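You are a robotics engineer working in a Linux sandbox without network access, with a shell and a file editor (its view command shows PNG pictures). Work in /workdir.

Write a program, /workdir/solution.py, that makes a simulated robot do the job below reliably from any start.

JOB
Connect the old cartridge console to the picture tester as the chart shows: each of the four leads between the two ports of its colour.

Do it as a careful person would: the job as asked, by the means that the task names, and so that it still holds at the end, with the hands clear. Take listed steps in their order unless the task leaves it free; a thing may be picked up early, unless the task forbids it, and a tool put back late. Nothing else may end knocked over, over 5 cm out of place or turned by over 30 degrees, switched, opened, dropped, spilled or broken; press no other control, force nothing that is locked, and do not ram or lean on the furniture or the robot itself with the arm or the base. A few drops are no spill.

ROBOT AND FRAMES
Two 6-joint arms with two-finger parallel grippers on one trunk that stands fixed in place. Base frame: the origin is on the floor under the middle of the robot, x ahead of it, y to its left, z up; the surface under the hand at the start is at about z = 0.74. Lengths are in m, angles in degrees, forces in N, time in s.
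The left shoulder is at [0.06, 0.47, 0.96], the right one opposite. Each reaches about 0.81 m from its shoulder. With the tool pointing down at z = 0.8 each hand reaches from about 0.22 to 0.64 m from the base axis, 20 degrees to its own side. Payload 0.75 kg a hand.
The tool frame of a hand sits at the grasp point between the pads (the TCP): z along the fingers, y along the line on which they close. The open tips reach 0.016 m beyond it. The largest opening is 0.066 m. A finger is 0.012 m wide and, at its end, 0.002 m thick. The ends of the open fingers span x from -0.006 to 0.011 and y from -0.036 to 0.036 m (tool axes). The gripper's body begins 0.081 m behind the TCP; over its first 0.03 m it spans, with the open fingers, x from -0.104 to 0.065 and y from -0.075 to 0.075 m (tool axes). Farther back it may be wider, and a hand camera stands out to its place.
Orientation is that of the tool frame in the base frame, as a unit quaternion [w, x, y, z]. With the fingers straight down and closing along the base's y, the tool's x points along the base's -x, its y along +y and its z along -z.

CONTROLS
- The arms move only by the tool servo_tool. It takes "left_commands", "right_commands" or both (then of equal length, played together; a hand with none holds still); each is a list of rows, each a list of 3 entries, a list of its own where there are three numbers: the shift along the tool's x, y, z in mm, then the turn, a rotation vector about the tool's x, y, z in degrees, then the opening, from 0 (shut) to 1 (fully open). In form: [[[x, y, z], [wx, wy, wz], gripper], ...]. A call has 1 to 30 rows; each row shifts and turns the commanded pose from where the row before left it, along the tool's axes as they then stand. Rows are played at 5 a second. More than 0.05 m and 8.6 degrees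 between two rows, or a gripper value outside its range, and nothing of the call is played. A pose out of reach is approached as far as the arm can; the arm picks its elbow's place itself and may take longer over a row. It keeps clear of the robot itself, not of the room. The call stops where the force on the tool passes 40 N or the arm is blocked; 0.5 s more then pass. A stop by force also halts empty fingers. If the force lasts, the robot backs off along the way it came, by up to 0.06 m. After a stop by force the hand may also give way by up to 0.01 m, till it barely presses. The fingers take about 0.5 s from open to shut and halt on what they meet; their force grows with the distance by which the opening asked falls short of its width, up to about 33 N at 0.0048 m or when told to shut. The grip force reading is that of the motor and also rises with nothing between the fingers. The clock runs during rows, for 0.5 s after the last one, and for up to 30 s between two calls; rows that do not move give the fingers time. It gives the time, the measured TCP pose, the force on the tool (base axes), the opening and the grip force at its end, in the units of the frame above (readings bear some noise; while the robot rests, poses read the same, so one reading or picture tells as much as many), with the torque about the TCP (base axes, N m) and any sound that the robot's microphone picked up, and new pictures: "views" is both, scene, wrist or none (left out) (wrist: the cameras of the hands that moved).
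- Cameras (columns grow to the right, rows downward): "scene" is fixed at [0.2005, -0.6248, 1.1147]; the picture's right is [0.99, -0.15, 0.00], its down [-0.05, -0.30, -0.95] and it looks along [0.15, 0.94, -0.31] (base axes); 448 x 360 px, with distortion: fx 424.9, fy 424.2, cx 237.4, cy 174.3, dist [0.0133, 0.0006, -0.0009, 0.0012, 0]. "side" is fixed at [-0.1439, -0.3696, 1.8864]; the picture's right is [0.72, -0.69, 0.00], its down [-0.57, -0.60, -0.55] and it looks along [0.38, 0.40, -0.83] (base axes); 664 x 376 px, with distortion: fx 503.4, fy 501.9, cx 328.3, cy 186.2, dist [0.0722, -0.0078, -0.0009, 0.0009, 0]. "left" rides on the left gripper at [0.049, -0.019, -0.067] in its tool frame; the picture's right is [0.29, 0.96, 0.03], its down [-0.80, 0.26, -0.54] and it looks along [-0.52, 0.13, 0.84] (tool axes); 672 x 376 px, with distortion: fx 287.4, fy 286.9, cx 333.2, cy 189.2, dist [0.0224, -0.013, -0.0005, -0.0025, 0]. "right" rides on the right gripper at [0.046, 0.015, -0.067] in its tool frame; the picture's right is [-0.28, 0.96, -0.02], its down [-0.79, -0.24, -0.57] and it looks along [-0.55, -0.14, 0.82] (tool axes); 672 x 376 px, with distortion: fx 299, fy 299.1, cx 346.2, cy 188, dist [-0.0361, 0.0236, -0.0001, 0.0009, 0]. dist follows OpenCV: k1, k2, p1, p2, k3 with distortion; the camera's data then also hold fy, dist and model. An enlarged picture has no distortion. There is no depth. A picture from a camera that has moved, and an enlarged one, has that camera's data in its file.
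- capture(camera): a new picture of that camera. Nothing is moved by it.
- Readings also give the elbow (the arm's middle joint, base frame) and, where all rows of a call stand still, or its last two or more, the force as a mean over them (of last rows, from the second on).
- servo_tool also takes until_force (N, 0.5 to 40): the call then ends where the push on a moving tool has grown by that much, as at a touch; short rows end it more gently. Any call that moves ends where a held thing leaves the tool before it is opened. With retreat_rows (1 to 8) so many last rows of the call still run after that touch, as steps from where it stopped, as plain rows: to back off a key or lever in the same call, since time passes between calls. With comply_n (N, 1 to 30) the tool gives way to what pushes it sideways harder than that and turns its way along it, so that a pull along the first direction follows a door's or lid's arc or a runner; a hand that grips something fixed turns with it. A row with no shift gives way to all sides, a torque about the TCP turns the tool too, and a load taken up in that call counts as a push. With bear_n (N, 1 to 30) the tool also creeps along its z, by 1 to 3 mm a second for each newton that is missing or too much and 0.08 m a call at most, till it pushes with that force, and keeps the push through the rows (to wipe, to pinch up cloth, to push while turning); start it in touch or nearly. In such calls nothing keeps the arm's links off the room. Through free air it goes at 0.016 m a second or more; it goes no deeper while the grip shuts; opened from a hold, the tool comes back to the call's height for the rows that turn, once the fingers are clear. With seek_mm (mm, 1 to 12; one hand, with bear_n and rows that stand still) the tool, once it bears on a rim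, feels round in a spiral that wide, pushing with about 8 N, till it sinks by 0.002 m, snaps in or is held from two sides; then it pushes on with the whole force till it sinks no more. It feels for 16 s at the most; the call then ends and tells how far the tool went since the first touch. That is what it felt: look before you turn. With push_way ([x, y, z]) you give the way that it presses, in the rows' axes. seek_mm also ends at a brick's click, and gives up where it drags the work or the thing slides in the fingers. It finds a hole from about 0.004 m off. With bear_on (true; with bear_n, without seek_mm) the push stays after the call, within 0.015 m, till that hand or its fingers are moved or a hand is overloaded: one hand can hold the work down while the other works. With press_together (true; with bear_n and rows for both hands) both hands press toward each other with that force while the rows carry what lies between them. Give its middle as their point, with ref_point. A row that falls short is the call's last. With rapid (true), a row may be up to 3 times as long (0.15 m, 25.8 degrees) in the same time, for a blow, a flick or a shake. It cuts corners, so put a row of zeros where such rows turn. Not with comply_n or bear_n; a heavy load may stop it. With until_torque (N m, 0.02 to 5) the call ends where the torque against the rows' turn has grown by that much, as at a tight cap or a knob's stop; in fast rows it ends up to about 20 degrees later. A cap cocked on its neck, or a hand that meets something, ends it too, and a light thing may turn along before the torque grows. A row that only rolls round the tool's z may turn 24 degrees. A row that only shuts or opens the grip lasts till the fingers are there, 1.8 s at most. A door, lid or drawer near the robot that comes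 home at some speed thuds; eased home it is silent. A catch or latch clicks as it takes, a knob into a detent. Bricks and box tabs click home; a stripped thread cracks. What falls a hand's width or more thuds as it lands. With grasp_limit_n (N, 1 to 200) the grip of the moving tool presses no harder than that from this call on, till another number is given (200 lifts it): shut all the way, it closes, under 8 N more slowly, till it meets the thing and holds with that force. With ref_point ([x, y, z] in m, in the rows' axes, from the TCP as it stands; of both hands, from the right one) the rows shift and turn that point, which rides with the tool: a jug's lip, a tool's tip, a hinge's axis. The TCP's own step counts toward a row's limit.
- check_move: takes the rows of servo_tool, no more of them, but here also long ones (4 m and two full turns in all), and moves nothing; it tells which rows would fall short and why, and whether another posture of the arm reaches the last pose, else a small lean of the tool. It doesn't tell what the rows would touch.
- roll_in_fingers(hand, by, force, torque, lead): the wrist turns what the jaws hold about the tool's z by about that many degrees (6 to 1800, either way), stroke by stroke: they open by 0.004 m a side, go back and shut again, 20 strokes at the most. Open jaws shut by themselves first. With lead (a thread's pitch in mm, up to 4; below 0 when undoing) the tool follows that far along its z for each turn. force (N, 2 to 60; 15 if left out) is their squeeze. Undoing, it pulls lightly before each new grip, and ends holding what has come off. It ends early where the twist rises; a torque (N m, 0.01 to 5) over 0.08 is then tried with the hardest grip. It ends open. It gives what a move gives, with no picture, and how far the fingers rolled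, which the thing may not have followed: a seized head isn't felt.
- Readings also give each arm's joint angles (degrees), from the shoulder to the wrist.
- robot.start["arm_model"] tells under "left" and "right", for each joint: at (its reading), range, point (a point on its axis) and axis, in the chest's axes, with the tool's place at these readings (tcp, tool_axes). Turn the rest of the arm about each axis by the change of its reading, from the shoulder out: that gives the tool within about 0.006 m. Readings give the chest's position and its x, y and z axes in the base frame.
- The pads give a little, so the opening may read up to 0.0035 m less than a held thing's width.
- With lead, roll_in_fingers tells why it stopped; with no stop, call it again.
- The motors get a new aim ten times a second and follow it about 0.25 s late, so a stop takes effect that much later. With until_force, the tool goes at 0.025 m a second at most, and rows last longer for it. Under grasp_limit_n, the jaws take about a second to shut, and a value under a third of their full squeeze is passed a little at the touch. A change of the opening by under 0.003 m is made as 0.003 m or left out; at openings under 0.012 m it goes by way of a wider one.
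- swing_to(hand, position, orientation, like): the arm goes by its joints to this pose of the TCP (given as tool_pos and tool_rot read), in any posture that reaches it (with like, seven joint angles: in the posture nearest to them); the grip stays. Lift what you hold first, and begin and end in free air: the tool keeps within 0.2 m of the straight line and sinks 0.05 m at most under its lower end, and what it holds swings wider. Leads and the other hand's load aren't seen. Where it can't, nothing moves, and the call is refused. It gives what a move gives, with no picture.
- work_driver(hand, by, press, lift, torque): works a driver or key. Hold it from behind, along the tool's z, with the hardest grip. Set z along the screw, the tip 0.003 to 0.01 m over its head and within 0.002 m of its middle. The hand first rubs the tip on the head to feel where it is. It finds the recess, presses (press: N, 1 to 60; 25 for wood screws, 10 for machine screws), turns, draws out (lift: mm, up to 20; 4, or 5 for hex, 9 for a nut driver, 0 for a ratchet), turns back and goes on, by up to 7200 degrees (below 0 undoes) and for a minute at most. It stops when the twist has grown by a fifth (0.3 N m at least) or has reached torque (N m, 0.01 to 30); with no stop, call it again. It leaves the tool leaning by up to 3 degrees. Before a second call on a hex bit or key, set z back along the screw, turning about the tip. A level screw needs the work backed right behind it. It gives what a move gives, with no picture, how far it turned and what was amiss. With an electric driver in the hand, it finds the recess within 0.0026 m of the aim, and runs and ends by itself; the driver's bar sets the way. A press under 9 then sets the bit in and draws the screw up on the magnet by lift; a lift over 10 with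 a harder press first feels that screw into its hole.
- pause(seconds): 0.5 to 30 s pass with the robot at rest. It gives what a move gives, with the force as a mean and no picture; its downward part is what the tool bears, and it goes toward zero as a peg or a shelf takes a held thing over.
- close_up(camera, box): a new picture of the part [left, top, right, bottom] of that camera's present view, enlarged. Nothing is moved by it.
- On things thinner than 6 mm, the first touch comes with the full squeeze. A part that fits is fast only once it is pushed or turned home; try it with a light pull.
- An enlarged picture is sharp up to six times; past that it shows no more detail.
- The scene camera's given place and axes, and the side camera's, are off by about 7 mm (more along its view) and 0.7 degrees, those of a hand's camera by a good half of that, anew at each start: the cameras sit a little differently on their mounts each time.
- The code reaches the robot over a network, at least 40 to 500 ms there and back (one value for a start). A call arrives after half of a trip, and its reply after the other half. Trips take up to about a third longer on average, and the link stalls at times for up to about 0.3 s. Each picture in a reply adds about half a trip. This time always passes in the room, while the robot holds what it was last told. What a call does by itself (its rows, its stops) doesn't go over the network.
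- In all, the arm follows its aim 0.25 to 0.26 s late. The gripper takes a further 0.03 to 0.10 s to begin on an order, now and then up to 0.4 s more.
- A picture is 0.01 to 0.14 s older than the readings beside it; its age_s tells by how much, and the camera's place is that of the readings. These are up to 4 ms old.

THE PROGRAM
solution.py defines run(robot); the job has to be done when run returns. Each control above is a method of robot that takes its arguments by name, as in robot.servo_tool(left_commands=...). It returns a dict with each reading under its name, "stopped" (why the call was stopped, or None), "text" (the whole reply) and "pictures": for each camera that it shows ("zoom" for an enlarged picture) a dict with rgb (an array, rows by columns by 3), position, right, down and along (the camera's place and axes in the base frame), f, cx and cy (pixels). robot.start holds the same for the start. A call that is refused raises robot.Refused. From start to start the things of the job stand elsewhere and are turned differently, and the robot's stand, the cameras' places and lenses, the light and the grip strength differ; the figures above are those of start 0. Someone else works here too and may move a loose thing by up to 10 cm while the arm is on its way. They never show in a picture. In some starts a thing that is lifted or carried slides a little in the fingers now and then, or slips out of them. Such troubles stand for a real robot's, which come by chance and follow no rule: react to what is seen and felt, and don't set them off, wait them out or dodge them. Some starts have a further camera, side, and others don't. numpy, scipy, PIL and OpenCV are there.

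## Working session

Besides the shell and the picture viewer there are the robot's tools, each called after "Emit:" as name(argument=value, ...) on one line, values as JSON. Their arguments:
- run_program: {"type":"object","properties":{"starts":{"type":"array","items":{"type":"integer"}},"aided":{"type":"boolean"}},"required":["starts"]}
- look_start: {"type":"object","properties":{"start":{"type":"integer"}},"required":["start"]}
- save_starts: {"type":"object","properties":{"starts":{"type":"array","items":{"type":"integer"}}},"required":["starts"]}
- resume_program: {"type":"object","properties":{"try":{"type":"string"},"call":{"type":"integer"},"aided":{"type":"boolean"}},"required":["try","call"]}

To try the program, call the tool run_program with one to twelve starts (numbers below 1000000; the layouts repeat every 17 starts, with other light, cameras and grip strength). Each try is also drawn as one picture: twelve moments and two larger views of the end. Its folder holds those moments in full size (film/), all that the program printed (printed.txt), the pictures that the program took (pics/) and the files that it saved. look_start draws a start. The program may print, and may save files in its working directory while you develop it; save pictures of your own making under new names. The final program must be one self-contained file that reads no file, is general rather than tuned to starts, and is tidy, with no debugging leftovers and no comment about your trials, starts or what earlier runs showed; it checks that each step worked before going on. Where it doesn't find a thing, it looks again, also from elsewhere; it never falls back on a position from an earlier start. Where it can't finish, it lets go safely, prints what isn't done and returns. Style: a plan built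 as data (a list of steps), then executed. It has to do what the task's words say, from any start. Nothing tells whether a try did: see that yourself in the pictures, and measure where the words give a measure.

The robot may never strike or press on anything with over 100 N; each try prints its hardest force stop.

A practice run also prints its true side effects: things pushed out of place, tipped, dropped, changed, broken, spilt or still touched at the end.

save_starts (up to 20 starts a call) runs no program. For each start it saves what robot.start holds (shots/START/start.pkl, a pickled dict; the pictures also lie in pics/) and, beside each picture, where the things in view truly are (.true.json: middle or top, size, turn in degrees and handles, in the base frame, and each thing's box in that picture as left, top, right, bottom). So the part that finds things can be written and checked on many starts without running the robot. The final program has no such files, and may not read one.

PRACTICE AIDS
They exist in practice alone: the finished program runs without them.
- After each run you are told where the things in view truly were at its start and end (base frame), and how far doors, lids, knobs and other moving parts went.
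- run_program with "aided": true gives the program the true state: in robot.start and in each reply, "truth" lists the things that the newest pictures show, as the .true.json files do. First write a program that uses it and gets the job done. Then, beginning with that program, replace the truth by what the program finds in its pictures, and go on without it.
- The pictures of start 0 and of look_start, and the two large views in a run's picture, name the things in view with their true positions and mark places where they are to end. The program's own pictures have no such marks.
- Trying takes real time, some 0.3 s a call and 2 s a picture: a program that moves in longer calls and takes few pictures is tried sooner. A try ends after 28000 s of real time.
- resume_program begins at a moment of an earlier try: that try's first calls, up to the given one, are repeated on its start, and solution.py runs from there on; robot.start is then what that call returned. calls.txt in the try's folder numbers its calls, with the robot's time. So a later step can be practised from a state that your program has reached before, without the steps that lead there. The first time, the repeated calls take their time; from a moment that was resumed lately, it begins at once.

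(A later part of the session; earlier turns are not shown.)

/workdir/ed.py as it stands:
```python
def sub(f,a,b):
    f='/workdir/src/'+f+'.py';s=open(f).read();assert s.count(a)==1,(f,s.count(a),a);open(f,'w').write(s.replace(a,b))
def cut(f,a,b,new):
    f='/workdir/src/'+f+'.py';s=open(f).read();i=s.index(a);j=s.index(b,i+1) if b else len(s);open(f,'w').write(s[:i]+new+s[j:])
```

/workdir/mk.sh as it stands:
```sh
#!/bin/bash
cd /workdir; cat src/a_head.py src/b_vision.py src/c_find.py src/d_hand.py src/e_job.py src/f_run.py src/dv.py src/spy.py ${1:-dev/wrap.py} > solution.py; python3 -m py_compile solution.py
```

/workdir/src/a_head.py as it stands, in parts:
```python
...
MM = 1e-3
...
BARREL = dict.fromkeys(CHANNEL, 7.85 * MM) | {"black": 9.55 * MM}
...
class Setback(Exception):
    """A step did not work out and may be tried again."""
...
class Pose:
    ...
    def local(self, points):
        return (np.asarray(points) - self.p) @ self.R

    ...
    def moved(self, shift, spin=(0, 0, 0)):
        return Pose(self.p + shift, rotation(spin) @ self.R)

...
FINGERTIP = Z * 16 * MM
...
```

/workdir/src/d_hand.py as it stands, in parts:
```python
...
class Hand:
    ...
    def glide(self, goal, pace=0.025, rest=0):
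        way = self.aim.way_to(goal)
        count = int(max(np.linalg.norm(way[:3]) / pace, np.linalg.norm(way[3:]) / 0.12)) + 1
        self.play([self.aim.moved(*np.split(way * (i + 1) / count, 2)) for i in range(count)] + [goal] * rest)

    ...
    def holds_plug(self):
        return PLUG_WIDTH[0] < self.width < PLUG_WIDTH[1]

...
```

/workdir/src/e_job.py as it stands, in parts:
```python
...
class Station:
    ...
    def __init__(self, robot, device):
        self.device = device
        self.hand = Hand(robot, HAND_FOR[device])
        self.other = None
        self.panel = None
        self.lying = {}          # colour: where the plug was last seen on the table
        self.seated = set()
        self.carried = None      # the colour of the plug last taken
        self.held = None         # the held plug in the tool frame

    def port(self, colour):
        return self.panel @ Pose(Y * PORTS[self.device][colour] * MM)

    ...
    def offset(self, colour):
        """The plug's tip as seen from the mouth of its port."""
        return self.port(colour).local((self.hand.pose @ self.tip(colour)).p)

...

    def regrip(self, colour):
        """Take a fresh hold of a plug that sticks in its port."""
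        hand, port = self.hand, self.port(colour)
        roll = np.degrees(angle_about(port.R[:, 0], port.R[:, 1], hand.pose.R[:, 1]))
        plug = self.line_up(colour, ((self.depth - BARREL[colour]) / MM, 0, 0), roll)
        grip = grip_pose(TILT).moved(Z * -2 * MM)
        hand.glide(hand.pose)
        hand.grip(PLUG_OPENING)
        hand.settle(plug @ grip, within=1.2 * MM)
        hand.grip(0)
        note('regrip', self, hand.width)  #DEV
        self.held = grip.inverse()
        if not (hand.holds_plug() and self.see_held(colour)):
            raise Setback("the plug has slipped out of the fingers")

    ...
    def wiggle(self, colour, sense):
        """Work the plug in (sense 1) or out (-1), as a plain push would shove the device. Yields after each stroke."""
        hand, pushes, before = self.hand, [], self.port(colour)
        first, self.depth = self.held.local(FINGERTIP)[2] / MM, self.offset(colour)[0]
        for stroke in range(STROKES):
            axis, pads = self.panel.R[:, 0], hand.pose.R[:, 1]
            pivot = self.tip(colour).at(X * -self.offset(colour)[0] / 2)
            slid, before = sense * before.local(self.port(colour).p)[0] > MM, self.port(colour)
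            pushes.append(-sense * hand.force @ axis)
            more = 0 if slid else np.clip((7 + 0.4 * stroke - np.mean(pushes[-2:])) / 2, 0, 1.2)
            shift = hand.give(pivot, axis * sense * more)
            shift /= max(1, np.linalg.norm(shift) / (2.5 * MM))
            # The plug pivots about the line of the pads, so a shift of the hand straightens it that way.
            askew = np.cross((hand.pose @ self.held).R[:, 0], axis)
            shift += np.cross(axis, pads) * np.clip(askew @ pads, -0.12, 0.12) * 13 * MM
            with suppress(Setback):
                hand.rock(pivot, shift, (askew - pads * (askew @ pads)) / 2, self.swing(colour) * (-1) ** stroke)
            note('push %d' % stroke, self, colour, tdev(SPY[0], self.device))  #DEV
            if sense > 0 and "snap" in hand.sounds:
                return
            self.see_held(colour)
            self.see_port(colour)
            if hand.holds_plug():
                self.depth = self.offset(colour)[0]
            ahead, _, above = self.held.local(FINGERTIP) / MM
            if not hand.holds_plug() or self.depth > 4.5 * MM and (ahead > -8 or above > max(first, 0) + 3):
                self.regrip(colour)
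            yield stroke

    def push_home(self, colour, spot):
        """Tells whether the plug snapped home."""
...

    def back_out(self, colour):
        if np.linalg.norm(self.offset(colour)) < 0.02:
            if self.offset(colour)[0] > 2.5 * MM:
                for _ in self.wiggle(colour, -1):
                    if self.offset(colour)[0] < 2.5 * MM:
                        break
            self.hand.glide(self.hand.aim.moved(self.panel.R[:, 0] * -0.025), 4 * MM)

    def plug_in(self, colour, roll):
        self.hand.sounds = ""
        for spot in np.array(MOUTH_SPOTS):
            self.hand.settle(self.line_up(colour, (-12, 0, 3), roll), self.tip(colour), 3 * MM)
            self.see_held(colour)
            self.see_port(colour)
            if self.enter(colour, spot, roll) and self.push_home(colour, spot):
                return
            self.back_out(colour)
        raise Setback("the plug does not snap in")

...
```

```bash
cd /workdir && cat src/b_vision.py src/c_find.py
```

```text
# ---------------------------------------------------------------- fitting outlines to pictures

Edge = namedtuple("Edge", "colour points along outward")
Fit = namedtuple("Fit", "pose share count")


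class Picture:
    """An undistorted picture, with the camera's place corrected by mount (camera axes)."""

    def __init__(self, shot, mount):
        self.rgb = shot["rgb"].astype(np.float32)
        self.size = np.array(self.rgb.shape[1::-1])
        self.f, self.centre = shot["f"], np.array([shot["cx"], shot["cy"]])
        R = rotation(rotation_vector(np.c_[shot["right"], shot["down"], shot["along"]]))
        self.camera = Pose(shot["position"] + R @ mount, R)
        self.clear = np.pad(np.ones(self.size[::-1] - 6, np.float32), 3)
        self.gradients = {}

    def project(self, points):
        local = self.camera.local(points)
        return local[..., :2] / np.maximum(local[..., 2:], MM) * self.f + self.centre

    def hide(self, points):
        """Disregard the part of the picture that a convex thing covers."""
        corners = np.clip(self.project(points), -5000, 5000).round().astype(np.int32)
        cv2.fillConvexPoly(self.clear, cv2.convexHull(corners), 0)

    def sees(self, points):
        pixels = self.project(points)
        return sample(self.clear, pixels.reshape(-1, *pixels.shape[-2:])).reshape(pixels.shape[:-1]) == 1

    def gradient(self, colour, blur):
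        """The gradient of a colour's channel without smooth shading, in units of the picture's noise."""
        if (colour, blur) not in self.gradients:
            channel = self.rgb @ np.float32(CHANNEL[colour])
            band = cv2.GaussianBlur(channel, (0, 0), blur) - cv2.GaussianBlur(channel, (0, 0), 3 * blur)
            slope = np.dstack(np.gradient(band)[::-1])
            self.gradients[colour, blur] = slope / (3 * np.median(np.linalg.norm(slope, axis=2)) + 0.3 / blur)
        return self.gradients[colour, blur]

    def direction(self, colour, blur):
        """The gradient's direction, fading out where there is no edge."""
        slope = self.gradient(colour, blur)
        return slope / np.sqrt(1 + np.sum(slope ** 2, 2, keepdims=True))

    def trace(self, edge):
        """An edge's pixels and its outward normals there."""
        pixels = self.project(edge.points)
        normals = unit(self.project(edge.points + edge.along * 1e-4) - pixels)[..., ::-1] * (1, -1)
        outward = self.project(edge.points + edge.outward * 1e-4) - pixels
        return pixels, normals * np.sign(np.sum(normals * outward, -1, keepdims=True))


def sample(image, pixels, interpolation=cv2.INTER_LINEAR):
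    return cv2.remap(image, pixels.astype(np.float32), None, interpolation)


def panel_outline(device, plugged, length=0):
    """The rings round the ports, and so much of the plugs in them. A panel's frame has x into the device and z up."""
    angles = np.linspace(0, 2 * np.pi, 48, endpoint=False)[:, None]

    def edges(pose, eye):
        for colour, place in PORTS[device].items():
            middle = pose.at(Y * place * MM)
            side = unit(np.cross(pose.R[:, 0], eye - middle))
            outward = np.cos(angles) * side + np.sin(angles) * np.cross(side, pose.R[:, 0])
            along = np.roll(outward, 12, 0)
            part = slice(25 if colour in plugged else 48)
            radius = BLACK_RING if colour == "black" else RING
            yield Edge(colour, middle + outward[part] * radius, along[part], outward[part])
            if colour != "black" and colour not in plugged:
                radius = HOLE if colour == "white" else RING_INSIDE
                yield Edge(colour, middle + outward[::2] * radius, along[::2], -outward[::2])
            if colour in plugged and length:
                yield from islice(plug_outline(colour, length)(Pose(middle, pose.R), eye), 2)
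    return edges


def plug_outline(colour, length):
    """So much of a plug's two sides, and its shoulder."""
    behind = np.linspace(1.5 * MM, length, 24)[:, None]
    radius = np.interp(behind, *PROFILE)
    angles = np.radians(np.linspace(-60, 60, 17))[:, None]

    def edges(pose, eye):
        axis = pose.R[:, 0]
        side = np.cross(axis, eye - pose.p)
        sine = radius / np.linalg.norm(side)
        side = unit(side)
        top = np.cross(side, axis)
        for sign in (1, -1):
            outward = sign * side * np.sqrt(1 - sine ** 2) + top * sine
            yield Edge(colour, pose.p - behind * axis + radius * outward, axis, outward)
        # Seen from the front, only the thin barrel of the black plug leaves the far rim in sight.
        rim = -top if colour == "black" and axis @ (eye - pose.p) > 0 else top
        yield Edge(colour, pose.p + (RADIUS - 0.4 * MM) * (np.cos(angles) * rim + np.sin(angles) * side),
                   np.cos(angles) * side - np.sin(angles) * rim, axis)
    return edges


def finger_outline(width):
    """The ends of both fingers, in the tool frame."""
    def edges(pose, eye):
        for sign in (1, -1):
            for start, end, outward in FINGER_EDGES:
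                line = np.linspace(start, end, 16) * MM + Y * width / 2
                points = pose.at(line * (1, sign, 1))
                yield Edge("black", points, unit(points[1] - points[0]), pose.R @ np.multiply(outward, (1, sign, 1)))
    return edges


def finger_hulls(width):
    """Corners of each finger in the tool frame."""
    finger = MM * np.array([(6.5, 0, 16.5), (6.5, 2, 16.5), (-6.5, 0, 16.5), (20, 0, -45), (20, 25, -45),
                            (-17, 0, -45), (-17, 25, -45)]) + Y * width / 2
    return finger, finger * (1, -1, 1)


def plug_hull(length):
    """Points round so much of a plug, in its frame."""
    rim = np.array([turn(X, degrees) @ Y for degrees in range(0, 360, 20)])
    return np.vstack([rim * 4.5 * MM + X * 6 * MM, rim * 6.4 * MM, rim * 6.4 * MM - X * length])


def agreement(picture, edge, shifts=np.zeros((1, 2)), blur=1.5):
    """How well the picture's gradients match an edge, for each shift in pixels."""
    pixels, normals = picture.trace(edge)
    found = sample(picture.direction(edge.colour, blur), pixels[:, None] + shifts)
    return -np.einsum("psk,pk->s", found, normals)


def search(picture, outline, guess, reach, scales=(1,), turns=(0,)):
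    """The guess, shifted by up to reach, scaled and turned in the picture so that it matches best."""
    camera = picture.camera
    sight = guess.p - camera.p
    pixel = sight @ camera.R[:, 2] / picture.f
    blur = max(1.5, round(reach / pixel / 25))
    steps = np.linspace(-1, 1, int(reach / pixel / blur) * 2 + 1) * reach / pixel
    shifts = np.array(list(product(steps, steps)))
    matches = []
    for scale, degrees in product(scales, turns):
        pose = Pose(camera.p + sight * scale, turn(unit(sight), degrees) @ guess.R)
        scores = sum(agreement(picture, edge, shifts, blur) for edge in outline(pose, camera.p))
        matches.append((scores.max(), pose.moved(camera.R[:, :2] @ shifts[scores.argmax()] * pixel * scale)))
    return max(matches, key=lambda match: match[0])[1]


def nearest_edges(picture, edge, reach, blur):
    """Where the picture has an edge near each point of the given one, its normal and its weight."""
    pixels, normals = picture.trace(edge)
    steps = np.arange(-reach - 0.5, reach + 0.51, 0.5)
    slopes = sample(picture.gradient(edge.colour, blur), pixels[:, None] + steps[:, None] * normals[:, None],
                    cv2.INTER_CUBIC)
    fall = -np.einsum("psk,pk->ps", slopes, normals)
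    square = fall > 0.85 * np.linalg.norm(slopes, axis=2)
    peaks = (fall[:, 1:-1] >= fall[:, :-2]) & (fall[:, 1:-1] > fall[:, 2:]) & square[:, 1:-1]
    best = np.argmax(fall[:, 1:-1] * peaks * np.exp(-0.5 * (steps[1:-1] / reach) ** 2), 1) + 1
    before, peak, after = (fall[np.arange(len(fall)), best + i] for i in (-1, 0, 1))
    offsets = steps[best] + np.clip(0.25 * (before - after) / np.minimum(before - 2 * peak + after, -1e-6), -1, 1)
    return pixels + offsets[:, None] * normals, normals, np.clip(peak - 0.6, 0, 1) * peaks.any(1)


def outermost_edges(picture, edge, reach, blur):
    """As nearest_edges, but for a step of either sign, or the end of a shading, beyond which the picture is even."""
    pixels, normals = picture.trace(edge)
    steps, rows = np.arange(-reach - 3, 1.5 * reach + 9, 0.5), np.arange(len(pixels))
    strip = sample(cv2.GaussianBlur(picture.rgb, (0, 0), min(blur, 0.8)),
                   pixels[:, None] + steps[:, None] * normals[:, None], cv2.INTER_CUBIC)
    slopes = median_filter(np.gradient(strip, 0.5, axis=1), (9, 1, 1))
    size = np.linalg.norm(slopes, axis=2)
    contrast = size[:, 6:-17] / (maximum_filter1d(size, 11, axis=1)[:, 18:-5] + 0.5)
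    best = contrast.argmax(1) + 6
    peak = size[rows, best] + 1e-6
    faded = (steps > steps[best, None]) & (maximum_filter1d(size, 5, axis=1, origin=-2) < peak[:, None] / 2)
    end = faded.argmax(1)
    shading = np.clip(np.sum(slopes[rows, end - 9] * slopes[rows, best], 1) / peak ** 2, 0, 1)
    offsets = steps[end] - 1.4 + 2.6 * shading ** 2
    return pixels + offsets[:, None] * normals, normals, np.clip(contrast.max(1) - 0.5, 0, 1) * faded.any(1)


def refine(picture, outline, pose, guess, spread, finder=nearest_edges):
    """Fit an outline to the edges near it. spread is how far the pose may lie from the guess."""
    eye = picture.camera.p

    def points(pose):
        return np.vstack([edge.points for edge in outline(pose, eye)])

    def errors(pose):
        return np.r_[np.sum((picture.project(points(pose)) - found) * normals, 1), guess.way_to(pose) / spread]

    enlarged = np.linalg.norm(pose.p - eye) / picture.f < 0.17 * MM
    for reach, blur in [(9, 2)] * int(enlarged) + [(4, 1.5), (2.5, 1), (2, 1)]:
        parts = [finder(picture, edge, reach, blur) for edge in outline(pose, eye)]
        found, normals, weights = map(np.concatenate, zip(*parts))
        visible = picture.sees(points(pose))
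        for tolerance in reach / np.arange(1, 5):
            error = errors(pose)
            J = np.array([errors(pose.moved(step[:3], step[3:])) - error for step in np.eye(6) * 1e-6]) / 1e-6
            trust = np.r_[weights * visible / (1 + (error[:-6] / tolerance) ** 2) ** 2, np.ones(6)]
            pose = pose.moved(*np.split(-np.linalg.solve(J * trust @ J.T, J * trust @ error), 2))
    good = visible & (weights > 0.3) & (np.abs(errors(pose)[:-6]) < 1.5)
    DBG.update(xy=picture.project(points(pose)), good=good, visible=visible, err=errors(pose)[:-6], found=found, normals=normals)  #DEV
    return Fit(pose, good.sum() / max(visible.sum(), 1), good.sum())


# ---------------------------------------------------------------- finding things

def level_grid(centre, reach, step):
    line = np.arange(-round(reach / step), round(reach / step) + 1) * step
    return centre + line[:, None, None] * X + line[None, :, None] * Y


def peaks(scores, count):
    """Rows and columns of the highest local maxima."""
    places = np.argwhere((scores >= cv2.dilate(scores, np.ones((9, 9)))) & (scores > 0))
    return sorted(map(tuple, places), key=lambda place: -scores[place])[:count]


def find_fingers(picture, tool, width):
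    outline = finger_outline(width)
    start = search(picture, outline, tool, 12 * MM, np.arange(0.85, 1.16, 0.03))
    fit = refine(picture, outline, start, tool, np.repeat([0.02, 0.005], 3))
    return fit.pose if fit.share > 0.65 else None


def find_panel(picture, device, plugged, guess, reach):
    """A device's front panel: pairs of rings suggest poses, and all four rings confirm one."""
    eye, outline = picture.camera.p, panel_outline(device, plugged, 14 * MM)
    pixel = picture.camera.local(guess.p)[2] / picture.f
    blur = max(1, round(MM / pixel))
    grid = level_grid(guess.p, reach + 0.075, 1.2 * MM)
    matches = dict.fromkeys(CHANNEL, 0)
    for edge in outline(guess, eye):
        ring = edge._replace(points=edge.points - guess.R[:, 1] * PORTS[device][edge.colour] * MM)
        for point, normal in zip(ring.points[::2], picture.trace(ring)[1][::2]):
            found = sample(picture.direction(edge.colour, blur), picture.project(grid + point - guess.p))
            matches[edge.colour] -= found @ normal
    rings = [(PORTS[device][colour] * MM, grid[place]) for colour in matches for place in peaks(matches[colour], 12)]
    poses = []
    for (first, a), (second, b) in combinations(rings, 2):
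        if first != second:
            across = (b - a) / (second - first)
            scale = np.linalg.norm(across)
            if abs(scale - 1) < 0.2 and across[1] > 0.6 * scale:
                poses.append(Pose(eye + (a - first * across - eye) / scale, rotation(Z * angle_about(Z, Y, across))))
    poses.sort(key=lambda pose: -sum(agreement(picture, edge, blur=blur + 0.5)[0] for edge in outline(pose, eye)))
    poses = poses[:4] + [search(picture, outline, guess, 0.025, np.arange(0.85, 1.16, 0.03), (-2, 0, 2))]
    fits = [refine(picture, outline, pose, pose, np.repeat([0.03, 0.04], 3)) for pose in poses]
    DBG.update(fits=fits)  #DEV
    fits = [fit for fit in fits if fit.share > (0.55 if fit is fits[-1] else 0.68) and fit.count > 60]
    return max(fits, key=lambda fit: fit.count).pose if fits else None


def port_is_empty(picture, device, panel, colour):
    """Tells whether a port looks much more like an empty one than like one with its plug in."""
    def match(plugged):
        outline = panel_outline(device, plugged, 14 * MM)
        edges = [edge for edge in outline(panel, picture.camera.p) if edge.colour == colour]
        scores = sum(agreement(picture, edge, np.array([*product(range(-2, 3), repeat=2)]), 1) for edge in edges)
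        return scores.max() / sum(len(edge.points) for edge in edges)
    return match([]) > match([colour]) + 0.25


def find_held(picture, colour, guess):
    """A plug between the fingers, where it may have slid along its length."""
    outline, spread, fits = plug_outline(colour, 11 * MM), np.repeat([0.02, 0.15], 3), []
    for slide in (0, -3, 3, -6, 6):
        start = search(picture, outline, guess @ Pose(X * slide * MM), 2 * MM, (0.95, 1, 1.05), (-4, 0, 4))
        fits.append(refine(picture, outline, start, guess, spread))
        if fits[-1].share > 0.9 and fits[-1].count > 30:
            break
    best = max(fits, key=lambda fit: fit.share * (fit.count > 16))
    if colour == "white" and best.share > 0.5:
        # Its shaded side may be darker than the ground behind it.
        best = refine(picture, outline, best.pose, guess, spread, outermost_edges)
    refine(picture, outline, best.pose, best.pose, spread * 1e-4); DBG.update(best=best)  #DEV
    return best.pose if best.share > 0.65 and best.count > 16 else None


def top_view(picture, grid):
    """The colours at the points of a level millimetre grid, and those of the ground round them."""
    rgb = sample(picture.rgb, np.clip(picture.project(grid), 0, picture.size - 1))
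    return rgb, cv2.medianBlur(rgb.astype(np.uint8), 45)


def likeness(colour, rgb, ground):
    """From 0 to 1, how much pixels look like this colour on this ground."""
    red, green, blue = np.moveaxis(np.log((rgb + 8) / (ground + 8.0)), -1, 0)
    value = {"red": (red - green) / 0.7, "yellow": (green - blue) / 0.6, "white": blue / 0.3, "black": -red / 0.5}
    return np.clip(2 * value[colour] - 0.7, 0, 1)


def other_leads(colour, rgb, ground):
    return np.max([likeness(other, rgb, ground) for other in CHANNEL if other != colour], 0) > 0.6


def find_plug(picture, colour, centre, reach, least=1.15):
    """A plug that lies on the table within reach of centre."""
    grid = level_grid(centre, reach + 0.04, MM)
    rgb, ground = top_view(picture, grid)
    like = np.where(picture.sees(grid), likeness(colour, rgb, ground), 0.3).astype(np.float32)
    border = cv2.morphologyEx(np.log(ground + np.float32(8)), cv2.MORPH_GRADIENT, np.ones((15, 15))).max(2)
    headings = [turn(Z, degrees) for degrees in range(0, 360, 10)]
    scores = []
    for R in headings:
        ahead, aside, _ = np.moveaxis(level_grid(np.zeros(3), 0.045, MM) @ R / MM, -1, 0)
        parts = [(0.85, -30, 0, 0, 5), (0.15, -45, -32, 0, 1.5),
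                 (-0.5, -30, 0, 8, 11), (-0.3, 1, 18, 0, 6), (-0.3, -45, -36, 4, 8)]
        kernel = 0
        for weight, back, front, inner, outer in parts:
            inside = (ahead > back) & (ahead < front) & (np.abs(aside) >= inner) & (np.abs(aside) < outer)
            kernel = kernel + weight * inside / inside.sum()
        scores.append(cv2.filter2D(like, -1, kernel))
    best = (np.max(scores, 0) - np.clip(border - 0.15, 0, 0.12)) * picture.sees(grid)
    outline, fits = plug_outline(colour, 38 * MM), []
    for place in peaks(best - 0.5, 4):
        guess = Pose(grid[place], headings[np.argmax([score[place] for score in scores])])
        start = search(picture, outline, guess, 8 * MM, (0.88, 0.94, 1, 1.06, 1.12), (-5, 0, 5))
        fit = refine(picture, outline, start, guess, np.array([0.02, 0.02, 0.008, 0.03, 0.03, 0.3]))
        fits.append((fit.count / 100 + best[place], fit.pose, fit.count, best[place], dict(DBG)))
    DBG.update(fits=fits)  #DEV
    fits = [fit for fit in fits if fit[0] > least]
    if not fits:
        return None
    plug = max(fits, key=lambda fit: fit[0])[1]
    # Its shaded sides make a lying plug look thinner, and so farther away, than it is.
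    return plug.moved(0.04 * (picture.camera.p - plug.p))


def leads_beside(picture, colour, plug):
    """Tells for the right and the left side of a lying plug whether another lead lies close by."""
    grid = level_grid(plug.at(MM * np.array([-18, 0, -4])), 0.045, MM)
    leads = other_leads(colour, *top_view(picture, grid)) & picture.sees(grid)
    ahead, aside, _ = plug.local(grid[leads]).T / MM
    return [int(np.sum((np.abs(ahead + 18) < 11) & (np.abs(aside - middle) < 5)) > 15) for middle in (-11.5, 11.5)]


def bare_places(picture, colour, centre):
    """Poses near centre where a plug would lie on the table clear of the other leads."""
    grid = level_grid(centre, 0.2, MM)
    rgb, ground = top_view(picture, grid)
    tint = np.diff(np.log(ground + 8.0), axis=2)
    off_table = np.abs(tint - np.median(tint[170:230, 170:230], (0, 1))).sum(2) > 0.15
    taken = np.float32(other_leads(colour, rgb, ground) | off_table | ~picture.sees(grid))
    for degrees in range(-120, 121, 20):
        R = turn(Z, degrees)
        ahead, aside, _ = np.moveaxis(level_grid(np.zeros(3), 0.045, MM) @ R / MM, -1, 0)
        footprint = (np.abs(ahead + 15) < 26) * np.interp(np.abs(aside), (14, 30), (1, 0))
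        clutter = cv2.filter2D(taken, -1, footprint / footprint.sum())
        for place, share in zip(grid[40:-40:8, 40:-40:8].reshape(-1, 3), clutter[40:-40:8, 40:-40:8].ravel()):
            if share < 0.2:
                yield Pose(place, R), share
```

```bash
cd /workdir && cat src/f_run.py src/dv.py src/spy.py dev/wrap.py dev/h1.py dev/cont.py var.sh rep.py sheet.py ed.py
```

```text
# ---------------------------------------------------------------- the plan

Step = namedtuple("Step", "action station colour", defaults=[None])


def execute(robot, plan):
    for action, station, colour in plan:
        for _ in range(TRIES):
            TAG[0] = f"{station.device} {colour or action.__name__}"; say('==', TAG[0], 't=%.0f' % robot.t)  #DEV
            try:
                action(station, colour) if colour else action(station)
                break
            except (Setback, robot.Refused) as trouble:
                print(f"{action.__name__} {station.device} {colour or ''}: {trouble}")
                setback(robot, trouble)  #DEV
                station.recover()


def connections(station):
    """The plugs still to go in. Those right before the panel come first, as other leads will cover that place."""
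    def remoteness(colour):
        plug = station.lying.get(colour)
        return np.linalg.norm(plug.p - station.panel.at(X * -0.02)) if plug else np.inf

    return [Step(Station.connect, station, colour) for colour in sorted(CHANNEL, key=remoteness)
            if colour not in station.seated]


def wiring_plan(tester, console):
    plan = connections(console) + connections(tester)
    return plan and plan + [Step(Station.inspect, tester), Step(Station.inspect, console)]


def run(robot):
    stations = tester, console = [Station(robot, device) for device in HAND_FOR]
    tester.other, console.other = console, tester
    execute(robot, [Step(Station.explore, station) for station in stations])
    if tester.panel and console.panel:
        execute(robot, [Step(Station.count_plugs, station) for station in stations])
        for _ in range(ROUNDS):
            execute(robot, wiring_plan(tester, console))
    execute(robot, [Step(Station.withdraw, station) for station in stations])
    for step in connections(tester) + connections(console):
        print(f"Not done: the {step.colour} lead is not connected to the {step.station.device}.")
import json,glob,pickle,sys
import numpy as np
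np.set_printoptions(precision=4, suppress=True, linewidth=200)
def truth(s):
    T={}
    for f in glob.glob(f'/workdir/shots/{s}/pics/*.true.json'):
        d=json.load(open(f));d=d if isinstance(d,list) else d.get('things',d)
        for t in d: T[t['name'],tuple(t['centre'])]=t
    return list(T.values())
def true_face(T,dev):
    d=[t for t in T if dev in t['name']][0];R=turn(Z,d['yaw']+90);c=np.array(d['centre']);c[2]=d['foot_top_z'][0]+0.035
    return Pose(c-R[:,0]*d['size'][1]/2,R)
def true_plug(T,col,dev):
    t=sorted([t for t in T if t['name']==col+' plug'],key=lambda t:t['centre'][1])[0 if dev=='tester' else -1]
    R=turn(Z,(t['yaw']+90)%180-(180 if dev=='tester' else 0));return Pose(t['centre']+R[:,0]*.016,R)
DBG={}
def bgr(pic): return cv2.cvtColor(pic.rgb.astype(np.uint8),cv2.COLOR_RGB2BGR)
def mark(im,d=None):
    d=d or DBG
    for (x,y),g,v in zip(d['xy'],d['good'],d['visible']):
        if v: cv2.circle(im,(int(x*16),int(y*16)),14,(0,255,0) if g else (255,0,255),-1,cv2.LINE_AA,4)
    return im
def sheet(ims,cols,w,out='a.png'):
    ims=[cv2.resize(i,(w,w*ims[0].shape[0]//ims[0].shape[1]),interpolation=cv2.INTER_AREA) for i in ims]
    while len(ims)%cols: ims.append(ims[0]*0)
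    cv2.imwrite('/workdir/v/'+out,np.vstack([np.hstack(ims[i:i+cols]) for i in range(0,len(ims),cols)]))
def label(im,t): cv2.putText(im,t,(4,18),0,.6,(0,255,0),2);return im
def toolpose(r,h):
    w,*v=r[h+'_tool_rot'];return Pose(r[h+'_tool_pos'],Rotation.from_quat([*v,w]).as_matrix())
def looks(pat,rx):
    import re
    for d in sorted(glob.glob('/workdir/runs/'+pat)):
        D=pickle.load(open(d+'/log.pkl','rb'));last=D['start'];s=int(d.split('start')[1])
        T=[];[T.append(t) for l in [dict(res=last)]+D['log'] for t in l['res'].get('truth') or [] if t not in T]
        for l in D['log']:
            if 'left_tool_pos' in l['res']: last=l['res']
            if l['name']=='close_up' and re.search(rx,l['tag']+' #%d'%l['n']):
                h=l['args']['camera'];yield dict(s=s,h=h,tag=l['tag'],n=l['n'],shot=l['res']['pictures']['zoom'],tool=toolpose(last,h),w=last[h+'_gripper_width'],T=T,l=l)
def cases(pat,f,ns=None):
    dec=lambda x:Pose(x[1],x[2]) if isinstance(x,tuple) and len(x)==3 and isinstance(x[0],str) else x
    for d in sorted(glob.glob('/workdir/runs/'+pat)):
        D=pickle.load(open(d+'/log.pkl','rb'))
        for c in D['cases']:
            if c['f']==f and (ns is None or c['n'] in ns):
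                l=D['log'][c['n']-1];pic=Picture(l['res']['pictures']['zoom'],np.zeros(3));pic.camera.p=c['cam'];pic.clear=cv2.imdecode(c['clear'],0).astype(np.float32)
                yield d.split('start')[1],c['n'],pic,[dec(x) for x in c['args']],dec(c['res'])
import builtins,traceback,time,os
_O=open('out.txt','w');LOG=[];TAG=[''];SPY=[None];os.makedirs('m',exist_ok=True)
def say(*a): builtins.print(*a,file=_O,flush=True)
class Spy:
    def __init__(s,r): s.r=r;s.start=r.start;s.Refused=r.Refused;s.truth=r.start.get('truth');s.n=0;s.t=0;SPY[0]=s
    def __getattr__(s,name):
        def call(**k):
            res=getattr(s.r,name)(**k);s.n+=1;s.t=res.get('t',s.t);s.truth=res.get('truth',s.truth)
            if res.get('heard') or res.get('stopped'): say(f'   #{s.n} EVENT',name,res.get('heard'),res.get('stopped'))
            if 'short by' in res.get('text',''): say(f'   #{s.n} EVENT',re.search(r'\(row \d+: (.{12}).*?(short by \S+)',res['text']).groups())
            LOG.append(dict(name=name,args=k,res=res,tag=TAG[0],n=s.n));return res
        return call
    def dump(s): pickle.dump(dict(start=s.start,log=LOG,marks=MARKS,cases=CASES),open('log.pkl','wb'))
MARKS=[]
def mm(v,d=1): return '['+' '.join(f'{x*1000:.{d}f}' for x in v)+']'
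def ff(v,d=1): return '['+' '.join(f'{x:.{d}f}' for x in v)+']'
def note(kind,st,*a):
    n=SPY[0].n;h=st.hand;o=[]
    def keep(ds): MARKS.append((n,TAG[0]+' '+kind,[{k:d[k] for k in('xy','good','visible')} for d in ds]))
    def tipinfo(col,panel=None,held=None):
        port=(panel or st.panel)@Pose(Y*PORTS[st.device][col]*MM);t=port.inverse()@h.pose@(held or st.held)@Pose(X*BARREL[col])
        return f'tip{mm(t.p)} ang{ff(np.degrees(t.R[1:,0]))} F{ff(h.force@port.R,0)}'
    if kind=='panel':
        o=[a[1] and mm(a[1].p,0)+ff(np.degrees(rotation_vector(a[1].R))),[(int(f.count),round(float(f.share),2)) for f in DBG['fits']]];keep([])
    elif kind in('survey','lying'):
        fs=sorted(DBG['fits'],key=lambda f:-f[0]);keep([f[4] for f in fs[:1]])
        o=[a[2],a[1] and mm(a[1].p,0)+' %.0f'%np.degrees(angle_about(Z,X,a[1].R[:,0])),[(int(f[2]),round(float(f[3]),2)) for f in fs[:2]]]
    elif kind=='held':
        keep([DBG]);p=h.pose.inverse()@a[1].pose
        o=[mm(p.p),'tilt %.1f yaw %.1f'%(np.degrees(np.arcsin(p.R[2,0])),np.degrees(p.R[1,0])),a[1].count,round(a[1].share,2),tipinfo(a[2],held=p),'f%.0f'%a[0].f]
    elif kind=='port':
        keep([DBG]);o=['d'+mm(st.panel.local(a[1].pose.p)),a[1].count,round(a[1].share,2),tipinfo(a[2],panel=a[1].pose)]
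    elif kind=='down':
        pl=st.lying[a[2]];o=['err'+mm((h.pose.p-a[0].p)@pl.R),'F'+ff(h.force,0),'toolz'+ff(np.degrees(np.arcsin(a[1].R[:2,2])),0),'flip' if a[1].R[0,0]<0 else '','room%.0f'%(st.clearance(a[0])*1000)]
    elif kind=='inspect': keep([DBG]);o=[a[2],mm(st.port(a[2]).local(a[1].pose.p)),a[1].count,round(a[1].share,2)]
    elif kind=='shut': o=[h.width]
    elif kind=='lay':
        P=a[1].at(np.array([[x,y,0] for x in np.linspace(-.04,.008,12) for y in(-.006,.006)]));keep([dict(xy=a[0].project(P),good=np.ones(24),visible=np.ones(24))])
        o=[mm(a[1].p,0),'%.0f'%np.degrees(angle_about(Z,X,a[1].R[:,0])),round(float(a[3]),3)]
    elif a and isinstance(a[0],str) and a[0] in CHANNEL: o=[tipinfo(a[0]),*a[1:]]
    else: o=a
    say(f'  #{n} {kind}',*o)
CASES=[]
def _rec(f):
    def g(pic,*a):
        r=f(pic,*a);enc=lambda x:('P',x.p,x.R) if isinstance(x,Pose) else set(x) if isinstance(x,set) else x
        CASES.append(dict(f=f.__name__,n=SPY[0].n,cam=pic.camera.p,clear=cv2.imencode('.png',pic.clear.astype(np.uint8))[1],args=[enc(x) for x in a],res=enc(r),tag=TAG[0]));return r
    return g
find_held=_rec(find_held);find_plug=_rec(find_plug);find_panel=_rec(find_panel)
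def restore(robot,run,n):
    """Stations as they were after call n of an earlier run."""
    D=pickle.load(open(f'/workdir/runs/{run}/log.pkl','rb'));robot.start=D['start'];L=D['log'][:n]
    S=[Station(robot,d) for d in HAND_FOR];S[0].other,S[1].other=S[1],S[0]
    for s in S:
        h=s.hand
        for l in L:
            a,r=l['args'],l['res']
            if 'left_tool_pos' in r: h.read(r)
            if a.get('hand')==h.side:
                w,*v=a['orientation'];h.aim=Pose(a['position'],Rotation.from_quat([*v,w]).as_matrix())
            for sh,sp,g in a.get(h.side+'_commands',[]) if l['name']=='servo_tool' else []:
                b=h.aimed_joints();h.aim=h.aim@Pose(np.array(sh)*MM,rotation(np.radians(sp)));h.opening=g;h.lag=np.clip(h.lag+h.aimed_joints()-b,-h.PLAY,h.PLAY)
            if r.get('stopped') and (a.get('hand')==h.side or h.side+'_commands' in a): h.aim=h.pose
            if a.get('camera')==h.side and not h.mount.any():
                h.shoot=lambda:Picture(r['pictures']['zoom'],h.mount);h.calibrate();del h.shoot
        h.sounds=""
        for c in D['cases']:
            if c['n']<=n and c['res'] and L[c['n']-1]['args']['camera']==h.side:
                if c['f']=='find_panel': s.panel=Pose(*c['res'][1:]) if c['args'][0]==s.device else s.panel
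                else: s.lying[c['args'][0]]=Pose(*c['res'][1:]).level()
        s.seated={l['tag'].split()[1] for l in L if 'snap' in str(l['res'].get('heard')) and l['tag'].startswith(s.device)}
    return S
def tdev(robot,dev):
    t=[t for t in robot.truth or [] if dev in t['name']];return t and (t[0]['centre'],t[0]['yaw'],t[0]['tilt'])
class Stop(BaseException): pass
LIMIT=[3]
def print(*a): pass
def setback(robot,trouble):
    say(f'  #{robot.n} SETBACK',trouble);LIMIT[0]-=1
    if LIMIT[0]<=0: raise Stop
_run=run
def run(robot):
    robot=Spy(robot);t=time.process_time()
    try: _run(robot)
    except Stop: pass
    except Exception: say('CRASH',traceback.format_exc())
    finally: say('END cpu %.0f'%(time.process_time()-t));robot.dump()
def run(robot):
    robot=Spy(robot)
    try:
        S=tester,console=[Station(robot,d) for d in HAND_FOR];tester.other,console.other=console,tester
        execute(robot,[Step(Station.explore,s) for s in S])
        k=min(range(17),key=lambda k:sum(np.linalg.norm((true_face(truth(k),s.device).p-s.panel.p)[:2]) for s in S))
        for dev,c,o in {8:[(1,'red','black')],4:[(1,'yellow','black'),(0,'black','yellow')],2:[(1,'black','red'),(0,'white','yellow'),(1,'yellow','white')],11:[(0,'white','yellow')],14:[(0,'yellow','red')],10:[(1,'yellow','red')],0:[(1,'yellow','black')]}[k]:
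            s=S[dev];h=s.hand;TAG[0]=s.device+' '+c;say('==',TAG[0],o);s.other.hand.park()
            try:
                s.survey([c]);s.take(c,s.working_grip(s.lying[c],.018) or s.any_grip(s.lying[c]));h.glide(raised(h.aim));h.shoot();s.see_held(c)
                T=robot.capture(camera='scene').get('truth');say('  other',[t['centre'] for t in T if t['name']==o+' plug'])
                s.put_down(s.lying[c].moved([-.02,0,0]))
            except Setback as e: say('  SETBACK',e);s.withdraw()
    except Exception: say('CRASH',traceback.format_exc())
    finally: robot.dump()
def run(robot):
    robot=Spy(robot);t=time.process_time()
    try:
        q=np.array(robot.start['right_joint angles']+robot.start['left_joint angles'])
        for RUN,N in CONT:
            L=pickle.load(open(f'/workdir/runs/{RUN}/log.pkl','rb'))['log'];r=L[N-1]['res']
            if np.abs(np.array(r['right_joint angles']+r['left_joint angles'])-q).max()<.15 and abs(r['t']-robot.start['t'])<1: break
        say('== cont',RUN,N,'t=0')
        stations=tester,console=restore(robot,RUN,N);say(tester.seated,console.seated)
        for _ in range(ROUNDS): execute(robot, wiring_plan(tester, console))
        execute(robot, [Step(Station.withdraw, station) for station in stations])
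    except Stop: pass
    except Exception: say('CRASH',traceback.format_exc())
    finally: say('END cpu %.0f'%(time.process_time()-t));robot.dump()
#!/bin/bash
cd /workdir; (echo "$2"; cat $1) > /tmp/var.py; ./mk.sh /tmp/var.py
import sys,glob,re
for g in sys.argv[1:]:
  for d in sorted(glob.glob(f'/workdir/runs/{g}*'),key=lambda d:int(d.split('start')[1])):
    print('#####',d.split('/')[-1]);txt=open(d+'/out.txt').read()
    for b in txt.split('== ')[1:]:
        L=b.split('\n');o=[]
        for i,l in enumerate(L):
            if ' lay ' in l: o.append('aside')
            if ' workplace [' in l: o.append('slide'+re.sub(r'\.\d| -?0\.0|[\[\]\']','',l.split('workplace')[1]))
            if ' shut ' in l and not 0.0088<float(l.split()[-1])<0.0106: o.append('w'+l.split()[-1])
            if ' roll ' in l:
                t=float(re.search(r'tilt (\S+)',L[i-1]).group(1))
                if abs(t-36)>4: o.append('T%.0f'%t)
            if ' hold ' in l and l.endswith('None'): o.append('nohold')
            if ' panel None' in l: o.append('nopanel')
            if 'SETBACK' in l or 'CRASH' in l: o.append(l.strip()[:110].replace('SETBACK','!!'))
            if 'EVENT' in l and 'snap None' not in l: o.append(l.strip()[:90].replace('EVENT ','').replace('servo_tool ',''))
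        n=b.count(' steer ')
        if n>10: o.append('st%d'%n)
        p=[l for l in L if ' push ' in l];k=b.count(' push 0 ')
        if p: o.append('p%d'%len(p)+('x%d'%k if k>1 else ''))
        if 'inspect' in L[0]: o+=[str(l.count("'")//2) for l in L[1:] if ' inspect ' in l]
        if o: print('',L[0][0]+L[0].split()[1][:3],*o,end=' |')
    print(' snaps',txt.count(' seated '),re.findall(r't=\d+',txt)[-1],txt[txt.rfind('END'):].strip(),txt[-400:] if 'CRASH' in txt else '')
import sys,pickle,glob,re,cv2,numpy as np
# usage: sheet.py out cols width tagregex runglob...
out,cols,w,rx=sys.argv[1],int(sys.argv[2]),int(sys.argv[3]),sys.argv[4]
ims=[]
for g in sys.argv[5:]:
  for d in sorted(glob.glob('runs/'+g)):
    D=pickle.load(open(d+'/log.pkl','rb'))
    for l in D['log']:
        ms=[m for m in D.get('marks',[]) if m[0]==l['n']];tag=(ms[0][1] if ms else l['tag'])+' #%d'%l['n']
        if l['name']=='close_up' and re.search(rx,tag):
            im=cv2.cvtColor(l['res']['pictures']['zoom']['rgb'],cv2.COLOR_RGB2BGR)
            for m in ms:
              for k in m[2]:
                for (x,y),gd,v in zip(k['xy'],k['good'],k['visible']):
                    if v: cv2.circle(im,(int(x*16),int(y*16)),14,(0,255,0) if gd else (255,0,255),-1,cv2.LINE_AA,4)
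            im=cv2.resize(im,(w,w*378//672),interpolation=cv2.INTER_AREA)
            cv2.putText(im,d.split('start')[1]+' '+tag,(3,12),0,.4,(0,255,0),1);ims.append(im)
print(len(ims));ims=ims[:24]
while len(ims)%cols: ims.append(ims[0]*0)
cv2.imwrite('v/'+out,np.vstack([np.hstack(ims[i:i+cols]) for i in range(0,len(ims),cols)]))
def sub(f,a,b):
    f='/workdir/src/'+f+'.py';s=open(f).read();assert s.count(a)==1,(f,s.count(a),a);open(f,'w').write(s.replace(a,b))
def cut(f,a,b,new):
    f='/workdir/src/'+f+'.py';s=open(f).read();i=s.index(a);j=s.index(b,i+1) if b else len(s);open(f,'w').write(s[:i]+new+s[j:])
```

```bash
cd /workdir && cat > /tmp/e.py <<'EOF'
from ed import *
sub('e_job','''        self.held = None         # the held plug in the tool frame
''','''        self.held = None         # the held plug in the tool frame
''')
cut('e_job','    def regrip(self, colour):','        hand, port =','''    def regrip(self, colour, depth):
        """Take a fresh hold of a plug that sticks so deep in its port."""
''')
sub('e_job','((self.depth - BARREL[colour])','((depth - BARREL[colour])')
sub('e_job','''        first, self.depth = self.held.local(FINGERTIP)[2] / MM, self.offset(colour)[0]
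''','''        first, depth = self.held, self.offset(colour)[0]
''')
cut('e_job','''            if hand.holds_plug():
                self.depth''','            yield stroke','''            if hand.holds_plug():
                depth = self.offset(colour)[0]
            elif depth < 3 * MM:
                raise Setback("the plug has slipped out of the fingers")
            if not hand.holds_plug() or depth > 4.5 * MM and self.has_crept(first):
                self.regrip(colour, depth)
                first = self.held
''')
sub('e_job','''    def regrip(self''','''    def has_crept(self, first):
        """Tells whether the fingers are about to slide off a plug that they first held so."""
        ahead, _, above = self.held.local(FINGERTIP)
        return ahead > -8 * MM or above > max(first.local(FINGERTIP)[2], 0) + 3 * MM

    def regrip(self''')
cut('e_job','    def back_out(self, colour):','    def plug_in','''    def sticks(self, colour):
        depth, *across = self.offset(colour) / MM
        return depth > 2.5 and np.linalg.norm(across) < 4

    def back_out(self, colour):
        if self.sticks(colour):
            for _ in self.wiggle(colour, -1):
                if not self.sticks(colour):
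                    break
        if np.linalg.norm(self.offset(colour)) < 0.02:
            self.hand.glide(self.hand.aim.moved(self.panel.R[:, 0] * -0.025), 4 * MM)

''')
EOF
PYTHONPATH=/workdir python3 /tmp/e.py && ./mk.sh dev/h1.py
```

```text
(no output)
```

Emit:
run_program(starts=[25,4,2,11,14], aided=true)

```text
start 25: the program ran to its end; ended at 85 s after 63 calls; force stops 0; side effects: none; picture: runs/050_start25/film.png
truly, at the start (base frame, m): red lead middle [0.294, 0.077, 0.737]; red plug middle [0.31, 0.359, 0.74], turned -3.0 degrees; red plug middle [0.277, -0.206, 0.74], turned -3.0 degrees; black lead middle [0.321, 0.141, 0.737]; black plug middle [0.321, 0.425, 0.74], turned 0.0 degrees; black plug middle [0.321, -0.142, 0.74], turned 0.0 degrees; yellow lead middle [0.396, 0.175, 0.737]; yellow plug middle [0.431, 0.456, 0.74], turned -7.0 degrees; yellow plug middle [0.36, -0.105, 0.74], turned -7.0 degrees; white lead middle [0.404, 0.079, 0.738]; white plug middle [0.398, 0.361, 0.74], turned 1.0 degrees; white plug middle [0.408, -0.204, 0.74], turned 1.0 degrees; old cartridge console middle [0.518, 0.225, 0.778], turned -101.0 degrees; picture tester middle [0.514, -0.037, 0.774], turned -99.0 degrees
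truly, at the end (base frame, m): red lead middle [0.285, 0.09, 0.737]; red plug middle [0.289, 0.363, 0.74], turned 1.0 degrees; red plug middle [0.278, -0.189, 0.74], turned -2.0 degrees; black lead middle [0.32, 0.141, 0.737]; black plug middle [0.321, 0.425, 0.74], turned -1.0 degrees; black plug middle [0.321, -0.142, 0.74], turned 0.0 degrees; yellow lead middle [0.396, 0.175, 0.737]; yellow plug middle [0.431, 0.456, 0.74], turned -7.0 degrees; yellow plug middle [0.36, -0.105, 0.74], turned -7.0 degrees; white lead middle [0.404, 0.079, 0.738]; white plug middle [0.398, 0.361, 0.74], turned 1.0 degrees; white plug middle [0.408, -0.204, 0.74], turned 1.0 degrees; old cartridge console middle [0.518, 0.225, 0.778], turned -101.0 degrees

start 4: the program ran to its end; ended at 148 s after 138 calls; force stops 0; side effects: none; picture: runs/050_start4/film.png
truly, at the start (base frame, m): red lead middle [0.297, 0.018, 0.739]; red plug middle [0.279, 0.301, 0.743], turned 3.0 degrees; red plug middle [0.313, -0.266, 0.743], turned 3.0 degrees; black lead middle [0.357, 0.082, 0.741]; black plug middle [0.349, 0.361, 0.743], turned 1.0 degrees; black plug middle [0.351, -0.195, 0.743], turned -1.0 degrees; yellow lead middle [0.352, -0.044, 0.74]; yellow plug middle [0.358, 0.237, 0.743], turned 2.0 degrees; yellow plug middle [0.339, -0.325, 0.743], turned 0.0 degrees; white lead middle [0.444, -0.012, 0.739]; white plug middle [0.411, 0.27, 0.743], turned 7.0 degrees; white plug middle [0.476, -0.294, 0.743], turned 7.0 degrees; picture tester middle [0.523, -0.087, 0.779], turned -77.0 degrees; old cartridge console middle [0.523, 0.175, 0.784], turned -89.0 degrees; wiring chart middle [0.711, 0.049, 0.88], turned -86.0 degrees
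truly, at the end (base frame, m): red lead middle [0.297, 0.018, 0.739]; red plug middle [0.279, 0.301, 0.743], turned 3.0 degrees; red plug middle [0.313, -0.266, 0.743], turned 3.0 degrees; black lead middle [0.338, 0.082, 0.74]; black plug middle [0.349, 0.359, 0.743], turned -2.0 degrees; black plug middle [0.33, -0.19, 0.743], turned 2.0 degrees; yellow lead middle [0.337, -0.038, 0.74]; yellow plug middle [0.336, 0.238, 0.743], turned -4.0 degrees; yellow plug middle [0.339, -0.319, 0.743], turned -2.0 degrees; white lead middle [0.444, -0.012, 0.739]; white plug middle [0.411, 0.27, 0.743], turned 7.0 degrees; white plug middle [0.476, -0.294, 0.743], turned 7.0 degrees; picture tester middle [0.523, -0.087, 0.779], turned -77.0 degrees; old cartridge console middle [0.523, 0.175, 0.784], turned -89.0 degrees; wiring chart middle [0.711, 0.049, 0.88], turned -86.0 degrees

start 2: the program ran to its end; ended at 172 s after 168 calls; force stops 0; side effects: none; picture: runs/050_start2/film.png
truly, at the start (base frame, m): red lead middle [0.332, -0.021, 0.741]; red plug middle [0.387, 0.256, 0.744], turned -11.0 degrees; red plug middle [0.277, -0.299, 0.744], turned -11.0 degrees; black lead middle [0.357, -0.147, 0.742]; black plug middle [0.358, 0.135, 0.745], turned -7.0 degrees; black plug middle [0.352, -0.428, 0.744], turned -1.0 degrees; yellow lead middle [0.354, -0.148, 0.741]; yellow plug middle [0.41, 0.13, 0.744], turned -11.0 degrees; yellow plug middle [0.3, -0.425, 0.744], turned -11.0 degrees; white lead middle [0.388, -0.083, 0.743]; white plug middle [0.438, 0.196, 0.744], turned -12.0 degrees; white plug middle [0.324, -0.357, 0.744], turned 170.0 degrees; old cartridge console middle [0.523, 0.002, 0.784], turned -108.0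 degrees; picture tester middle [0.498, -0.245, 0.78], turned -111.0 degrees; wiring chart middle [0.713, -0.116, 0.868], turned -95.0 degrees
truly, at the end (base frame, m): red lead middle [0.332, -0.021, 0.741]; red plug middle [0.387, 0.257, 0.744], turned -11.0 degrees; red plug middle [0.277, -0.299, 0.744], turned -11.0 degrees; black lead middle [0.352, -0.146, 0.742]; black plug middle [0.352, 0.137, 0.745], turned -5.0 degrees; black plug middle [0.352, -0.428, 0.744], turned 0.0 degrees; yellow lead middle [0.342, -0.137, 0.743]; yellow plug middle [0.391, 0.129, 0.745], turned -14.0 degrees; yellow plug middle [0.303, -0.415, 0.744], turned -12.0 degrees; white lead middle [0.37, -0.091, 0.744]; white plug middle [0.436, 0.181, 0.744], turned -13.0 degrees; white plug middle [0.304, -0.36, 0.745], turned 165.0 degrees; old cartridge console middle [0.523, 0.002, 0.784], turned -108.0 degrees; picture tester middle [0.498, -0.245, 0.78], turned -111.0 degrees; wiring chart middle [0.713, -0.116, 0.868], turned -95.0 degrees

start 11: the program ran to its end; ended at 86 s after 70 calls; force stops 0; side effects: none; picture: runs/050_start11/film.png
truly, at the start (base frame, m): red lead middle [0.311, 0.029, 0.742]; red plug middle [0.307, 0.312, 0.745], turned 1.0 degrees; red plug middle [0.316, -0.255, 0.745], turned 0.0 degrees; black lead middle [0.339, 0.117, 0.743]; black plug middle [0.367, 0.4, 0.745], turned -5.0 degrees; black plug middle [0.278, -0.155, 0.746], turned -38.0 degrees; yellow lead middle [0.396, 0.025, 0.745]; yellow plug middle [0.39, 0.299, 0.745], turned 21.0 degrees; yellow plug middle [0.368, -0.254, 0.745], turned 176.0 degrees; white lead middle [0.426, 0.146, 0.742]; white plug middle [0.466, 0.426, 0.745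], turned -8.0 degrees; white plug middle [0.369, -0.131, 0.745], turned -17.0 degrees; picture tester middle [0.507, -0.096, 0.781], turned -67.0 degrees; old cartridge console middle [0.518, 0.175, 0.786], turned -95.0 degrees; wiring chart middle [0.713, 0.091, 0.881], turned -96.0 degrees
truly, at the end (base frame, m): red lead middle [0.311, 0.029, 0.742]; red plug middle [0.307, 0.312, 0.745], turned 1.0 degrees; red plug middle [0.316, -0.255, 0.745], turned 0.0 degrees; black lead middle [0.339, 0.117, 0.743]; black plug middle [0.367, 0.4, 0.745], turned -5.0 degrees; black plug middle [0.278, -0.155, 0.746], turned -38.0 degrees; yellow lead middle [0.406, 0.025, 0.745]; yellow plug middle [0.39, 0.299, 0.745], turned 21.0 degrees; yellow plug middle [0.368, -0.254, 0.745], turned 176.0 degrees; white lead middle [0.411, 0.125, 0.742]; white plug middle [0.462, 0.396, 0.745], turned -9.0 degrees; white plug middle [0.35, -0.132, 0.746], turned -30.0 degrees; picture tester middle [0.507, -0.096, 0.781], turned -67.0 degrees; old cartridge console middle [0.518, 0.175, 0.786], turned -95.0 degrees; wiring chart middle [0.713, 0.091, 0.881], turned -96.0 degrees; video board leaflet middle [0.561, -0.155, 0.518], turned -5.0 degrees

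start 14: the program ran to its end; ended at 89 s after 68 calls; force stops 0; side effects: none; picture: runs/050_start14/film.png
truly, at the start (base frame, m): red lead middle [0.325, 0.001, 0.736]; red plug middle [0.293, 0.279, 0.739], turned 6.0 degrees; red plug middle [0.354, -0.277, 0.739], turned 4.0 degrees; black lead middle [0.32, 0.071, 0.737]; black plug middle [0.347, 0.353, 0.739], turned -4.0 degrees; black plug middle [0.312, -0.212, 0.739], turned -2.0 degrees; yellow lead middle [0.367, 0.068, 0.736]; yellow plug middle [0.383, 0.351, 0.739], turned -4.0 degrees; yellow plug middle [0.36, -0.215, 0.739], turned 0.0 degrees; white lead middle [0.401, 0.067, 0.736]; white plug middle [0.419, 0.349, 0.739], turned -4.0 degrees; white plug middle [0.384, -0.216, 0.739], turned -4.0 degrees; picture tester middle [0.484, -0.06, 0.774], turned -90.0 degrees; old cartridge console middle [0.513, 0.213, 0.779], turned -81.0 degrees; wiring chart middle [0.691, -0.019, 0.864], turned -96.0 degrees
truly, at the end (base frame, m): red lead middle [0.326, 0.001, 0.737]; red plug middle [0.293, 0.279, 0.739], turned 6.0 degrees; red plug middle [0.353, -0.277, 0.739], turned 4.0 degrees; black lead middle [0.32, 0.071, 0.737]; black plug middle [0.347, 0.353, 0.739], turned -4.0 degrees; black plug middle [0.312, -0.212, 0.739], turned -2.0 degrees; yellow lead middle [0.353, 0.048, 0.737]; yellow plug middle [0.38, 0.321, 0.739], turned -4.0 degrees; yellow plug middle [0.339, -0.219, 0.739], turned 6.0 degrees; white lead middle [0.401, 0.067, 0.736]; white plug middle [0.419, 0.349, 0.739], turned -4.0 degrees; white plug middle [0.384, -0.216, 0.739], turned -4.0 degrees; picture tester middle [0.484, -0.06, 0.774], turned -90.0 degrees; wiring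 chart middle [0.691, -0.019, 0.864], turned -96.0 degrees; old cartridge console middle [0.513, 0.213, 0.779], turned -81.0 degrees
truly, parts that move: light switch rocker turns from -7 (shut) to 7 (open) degrees: 7 at the start, 7 to 7 on the way, 7 at the end
```

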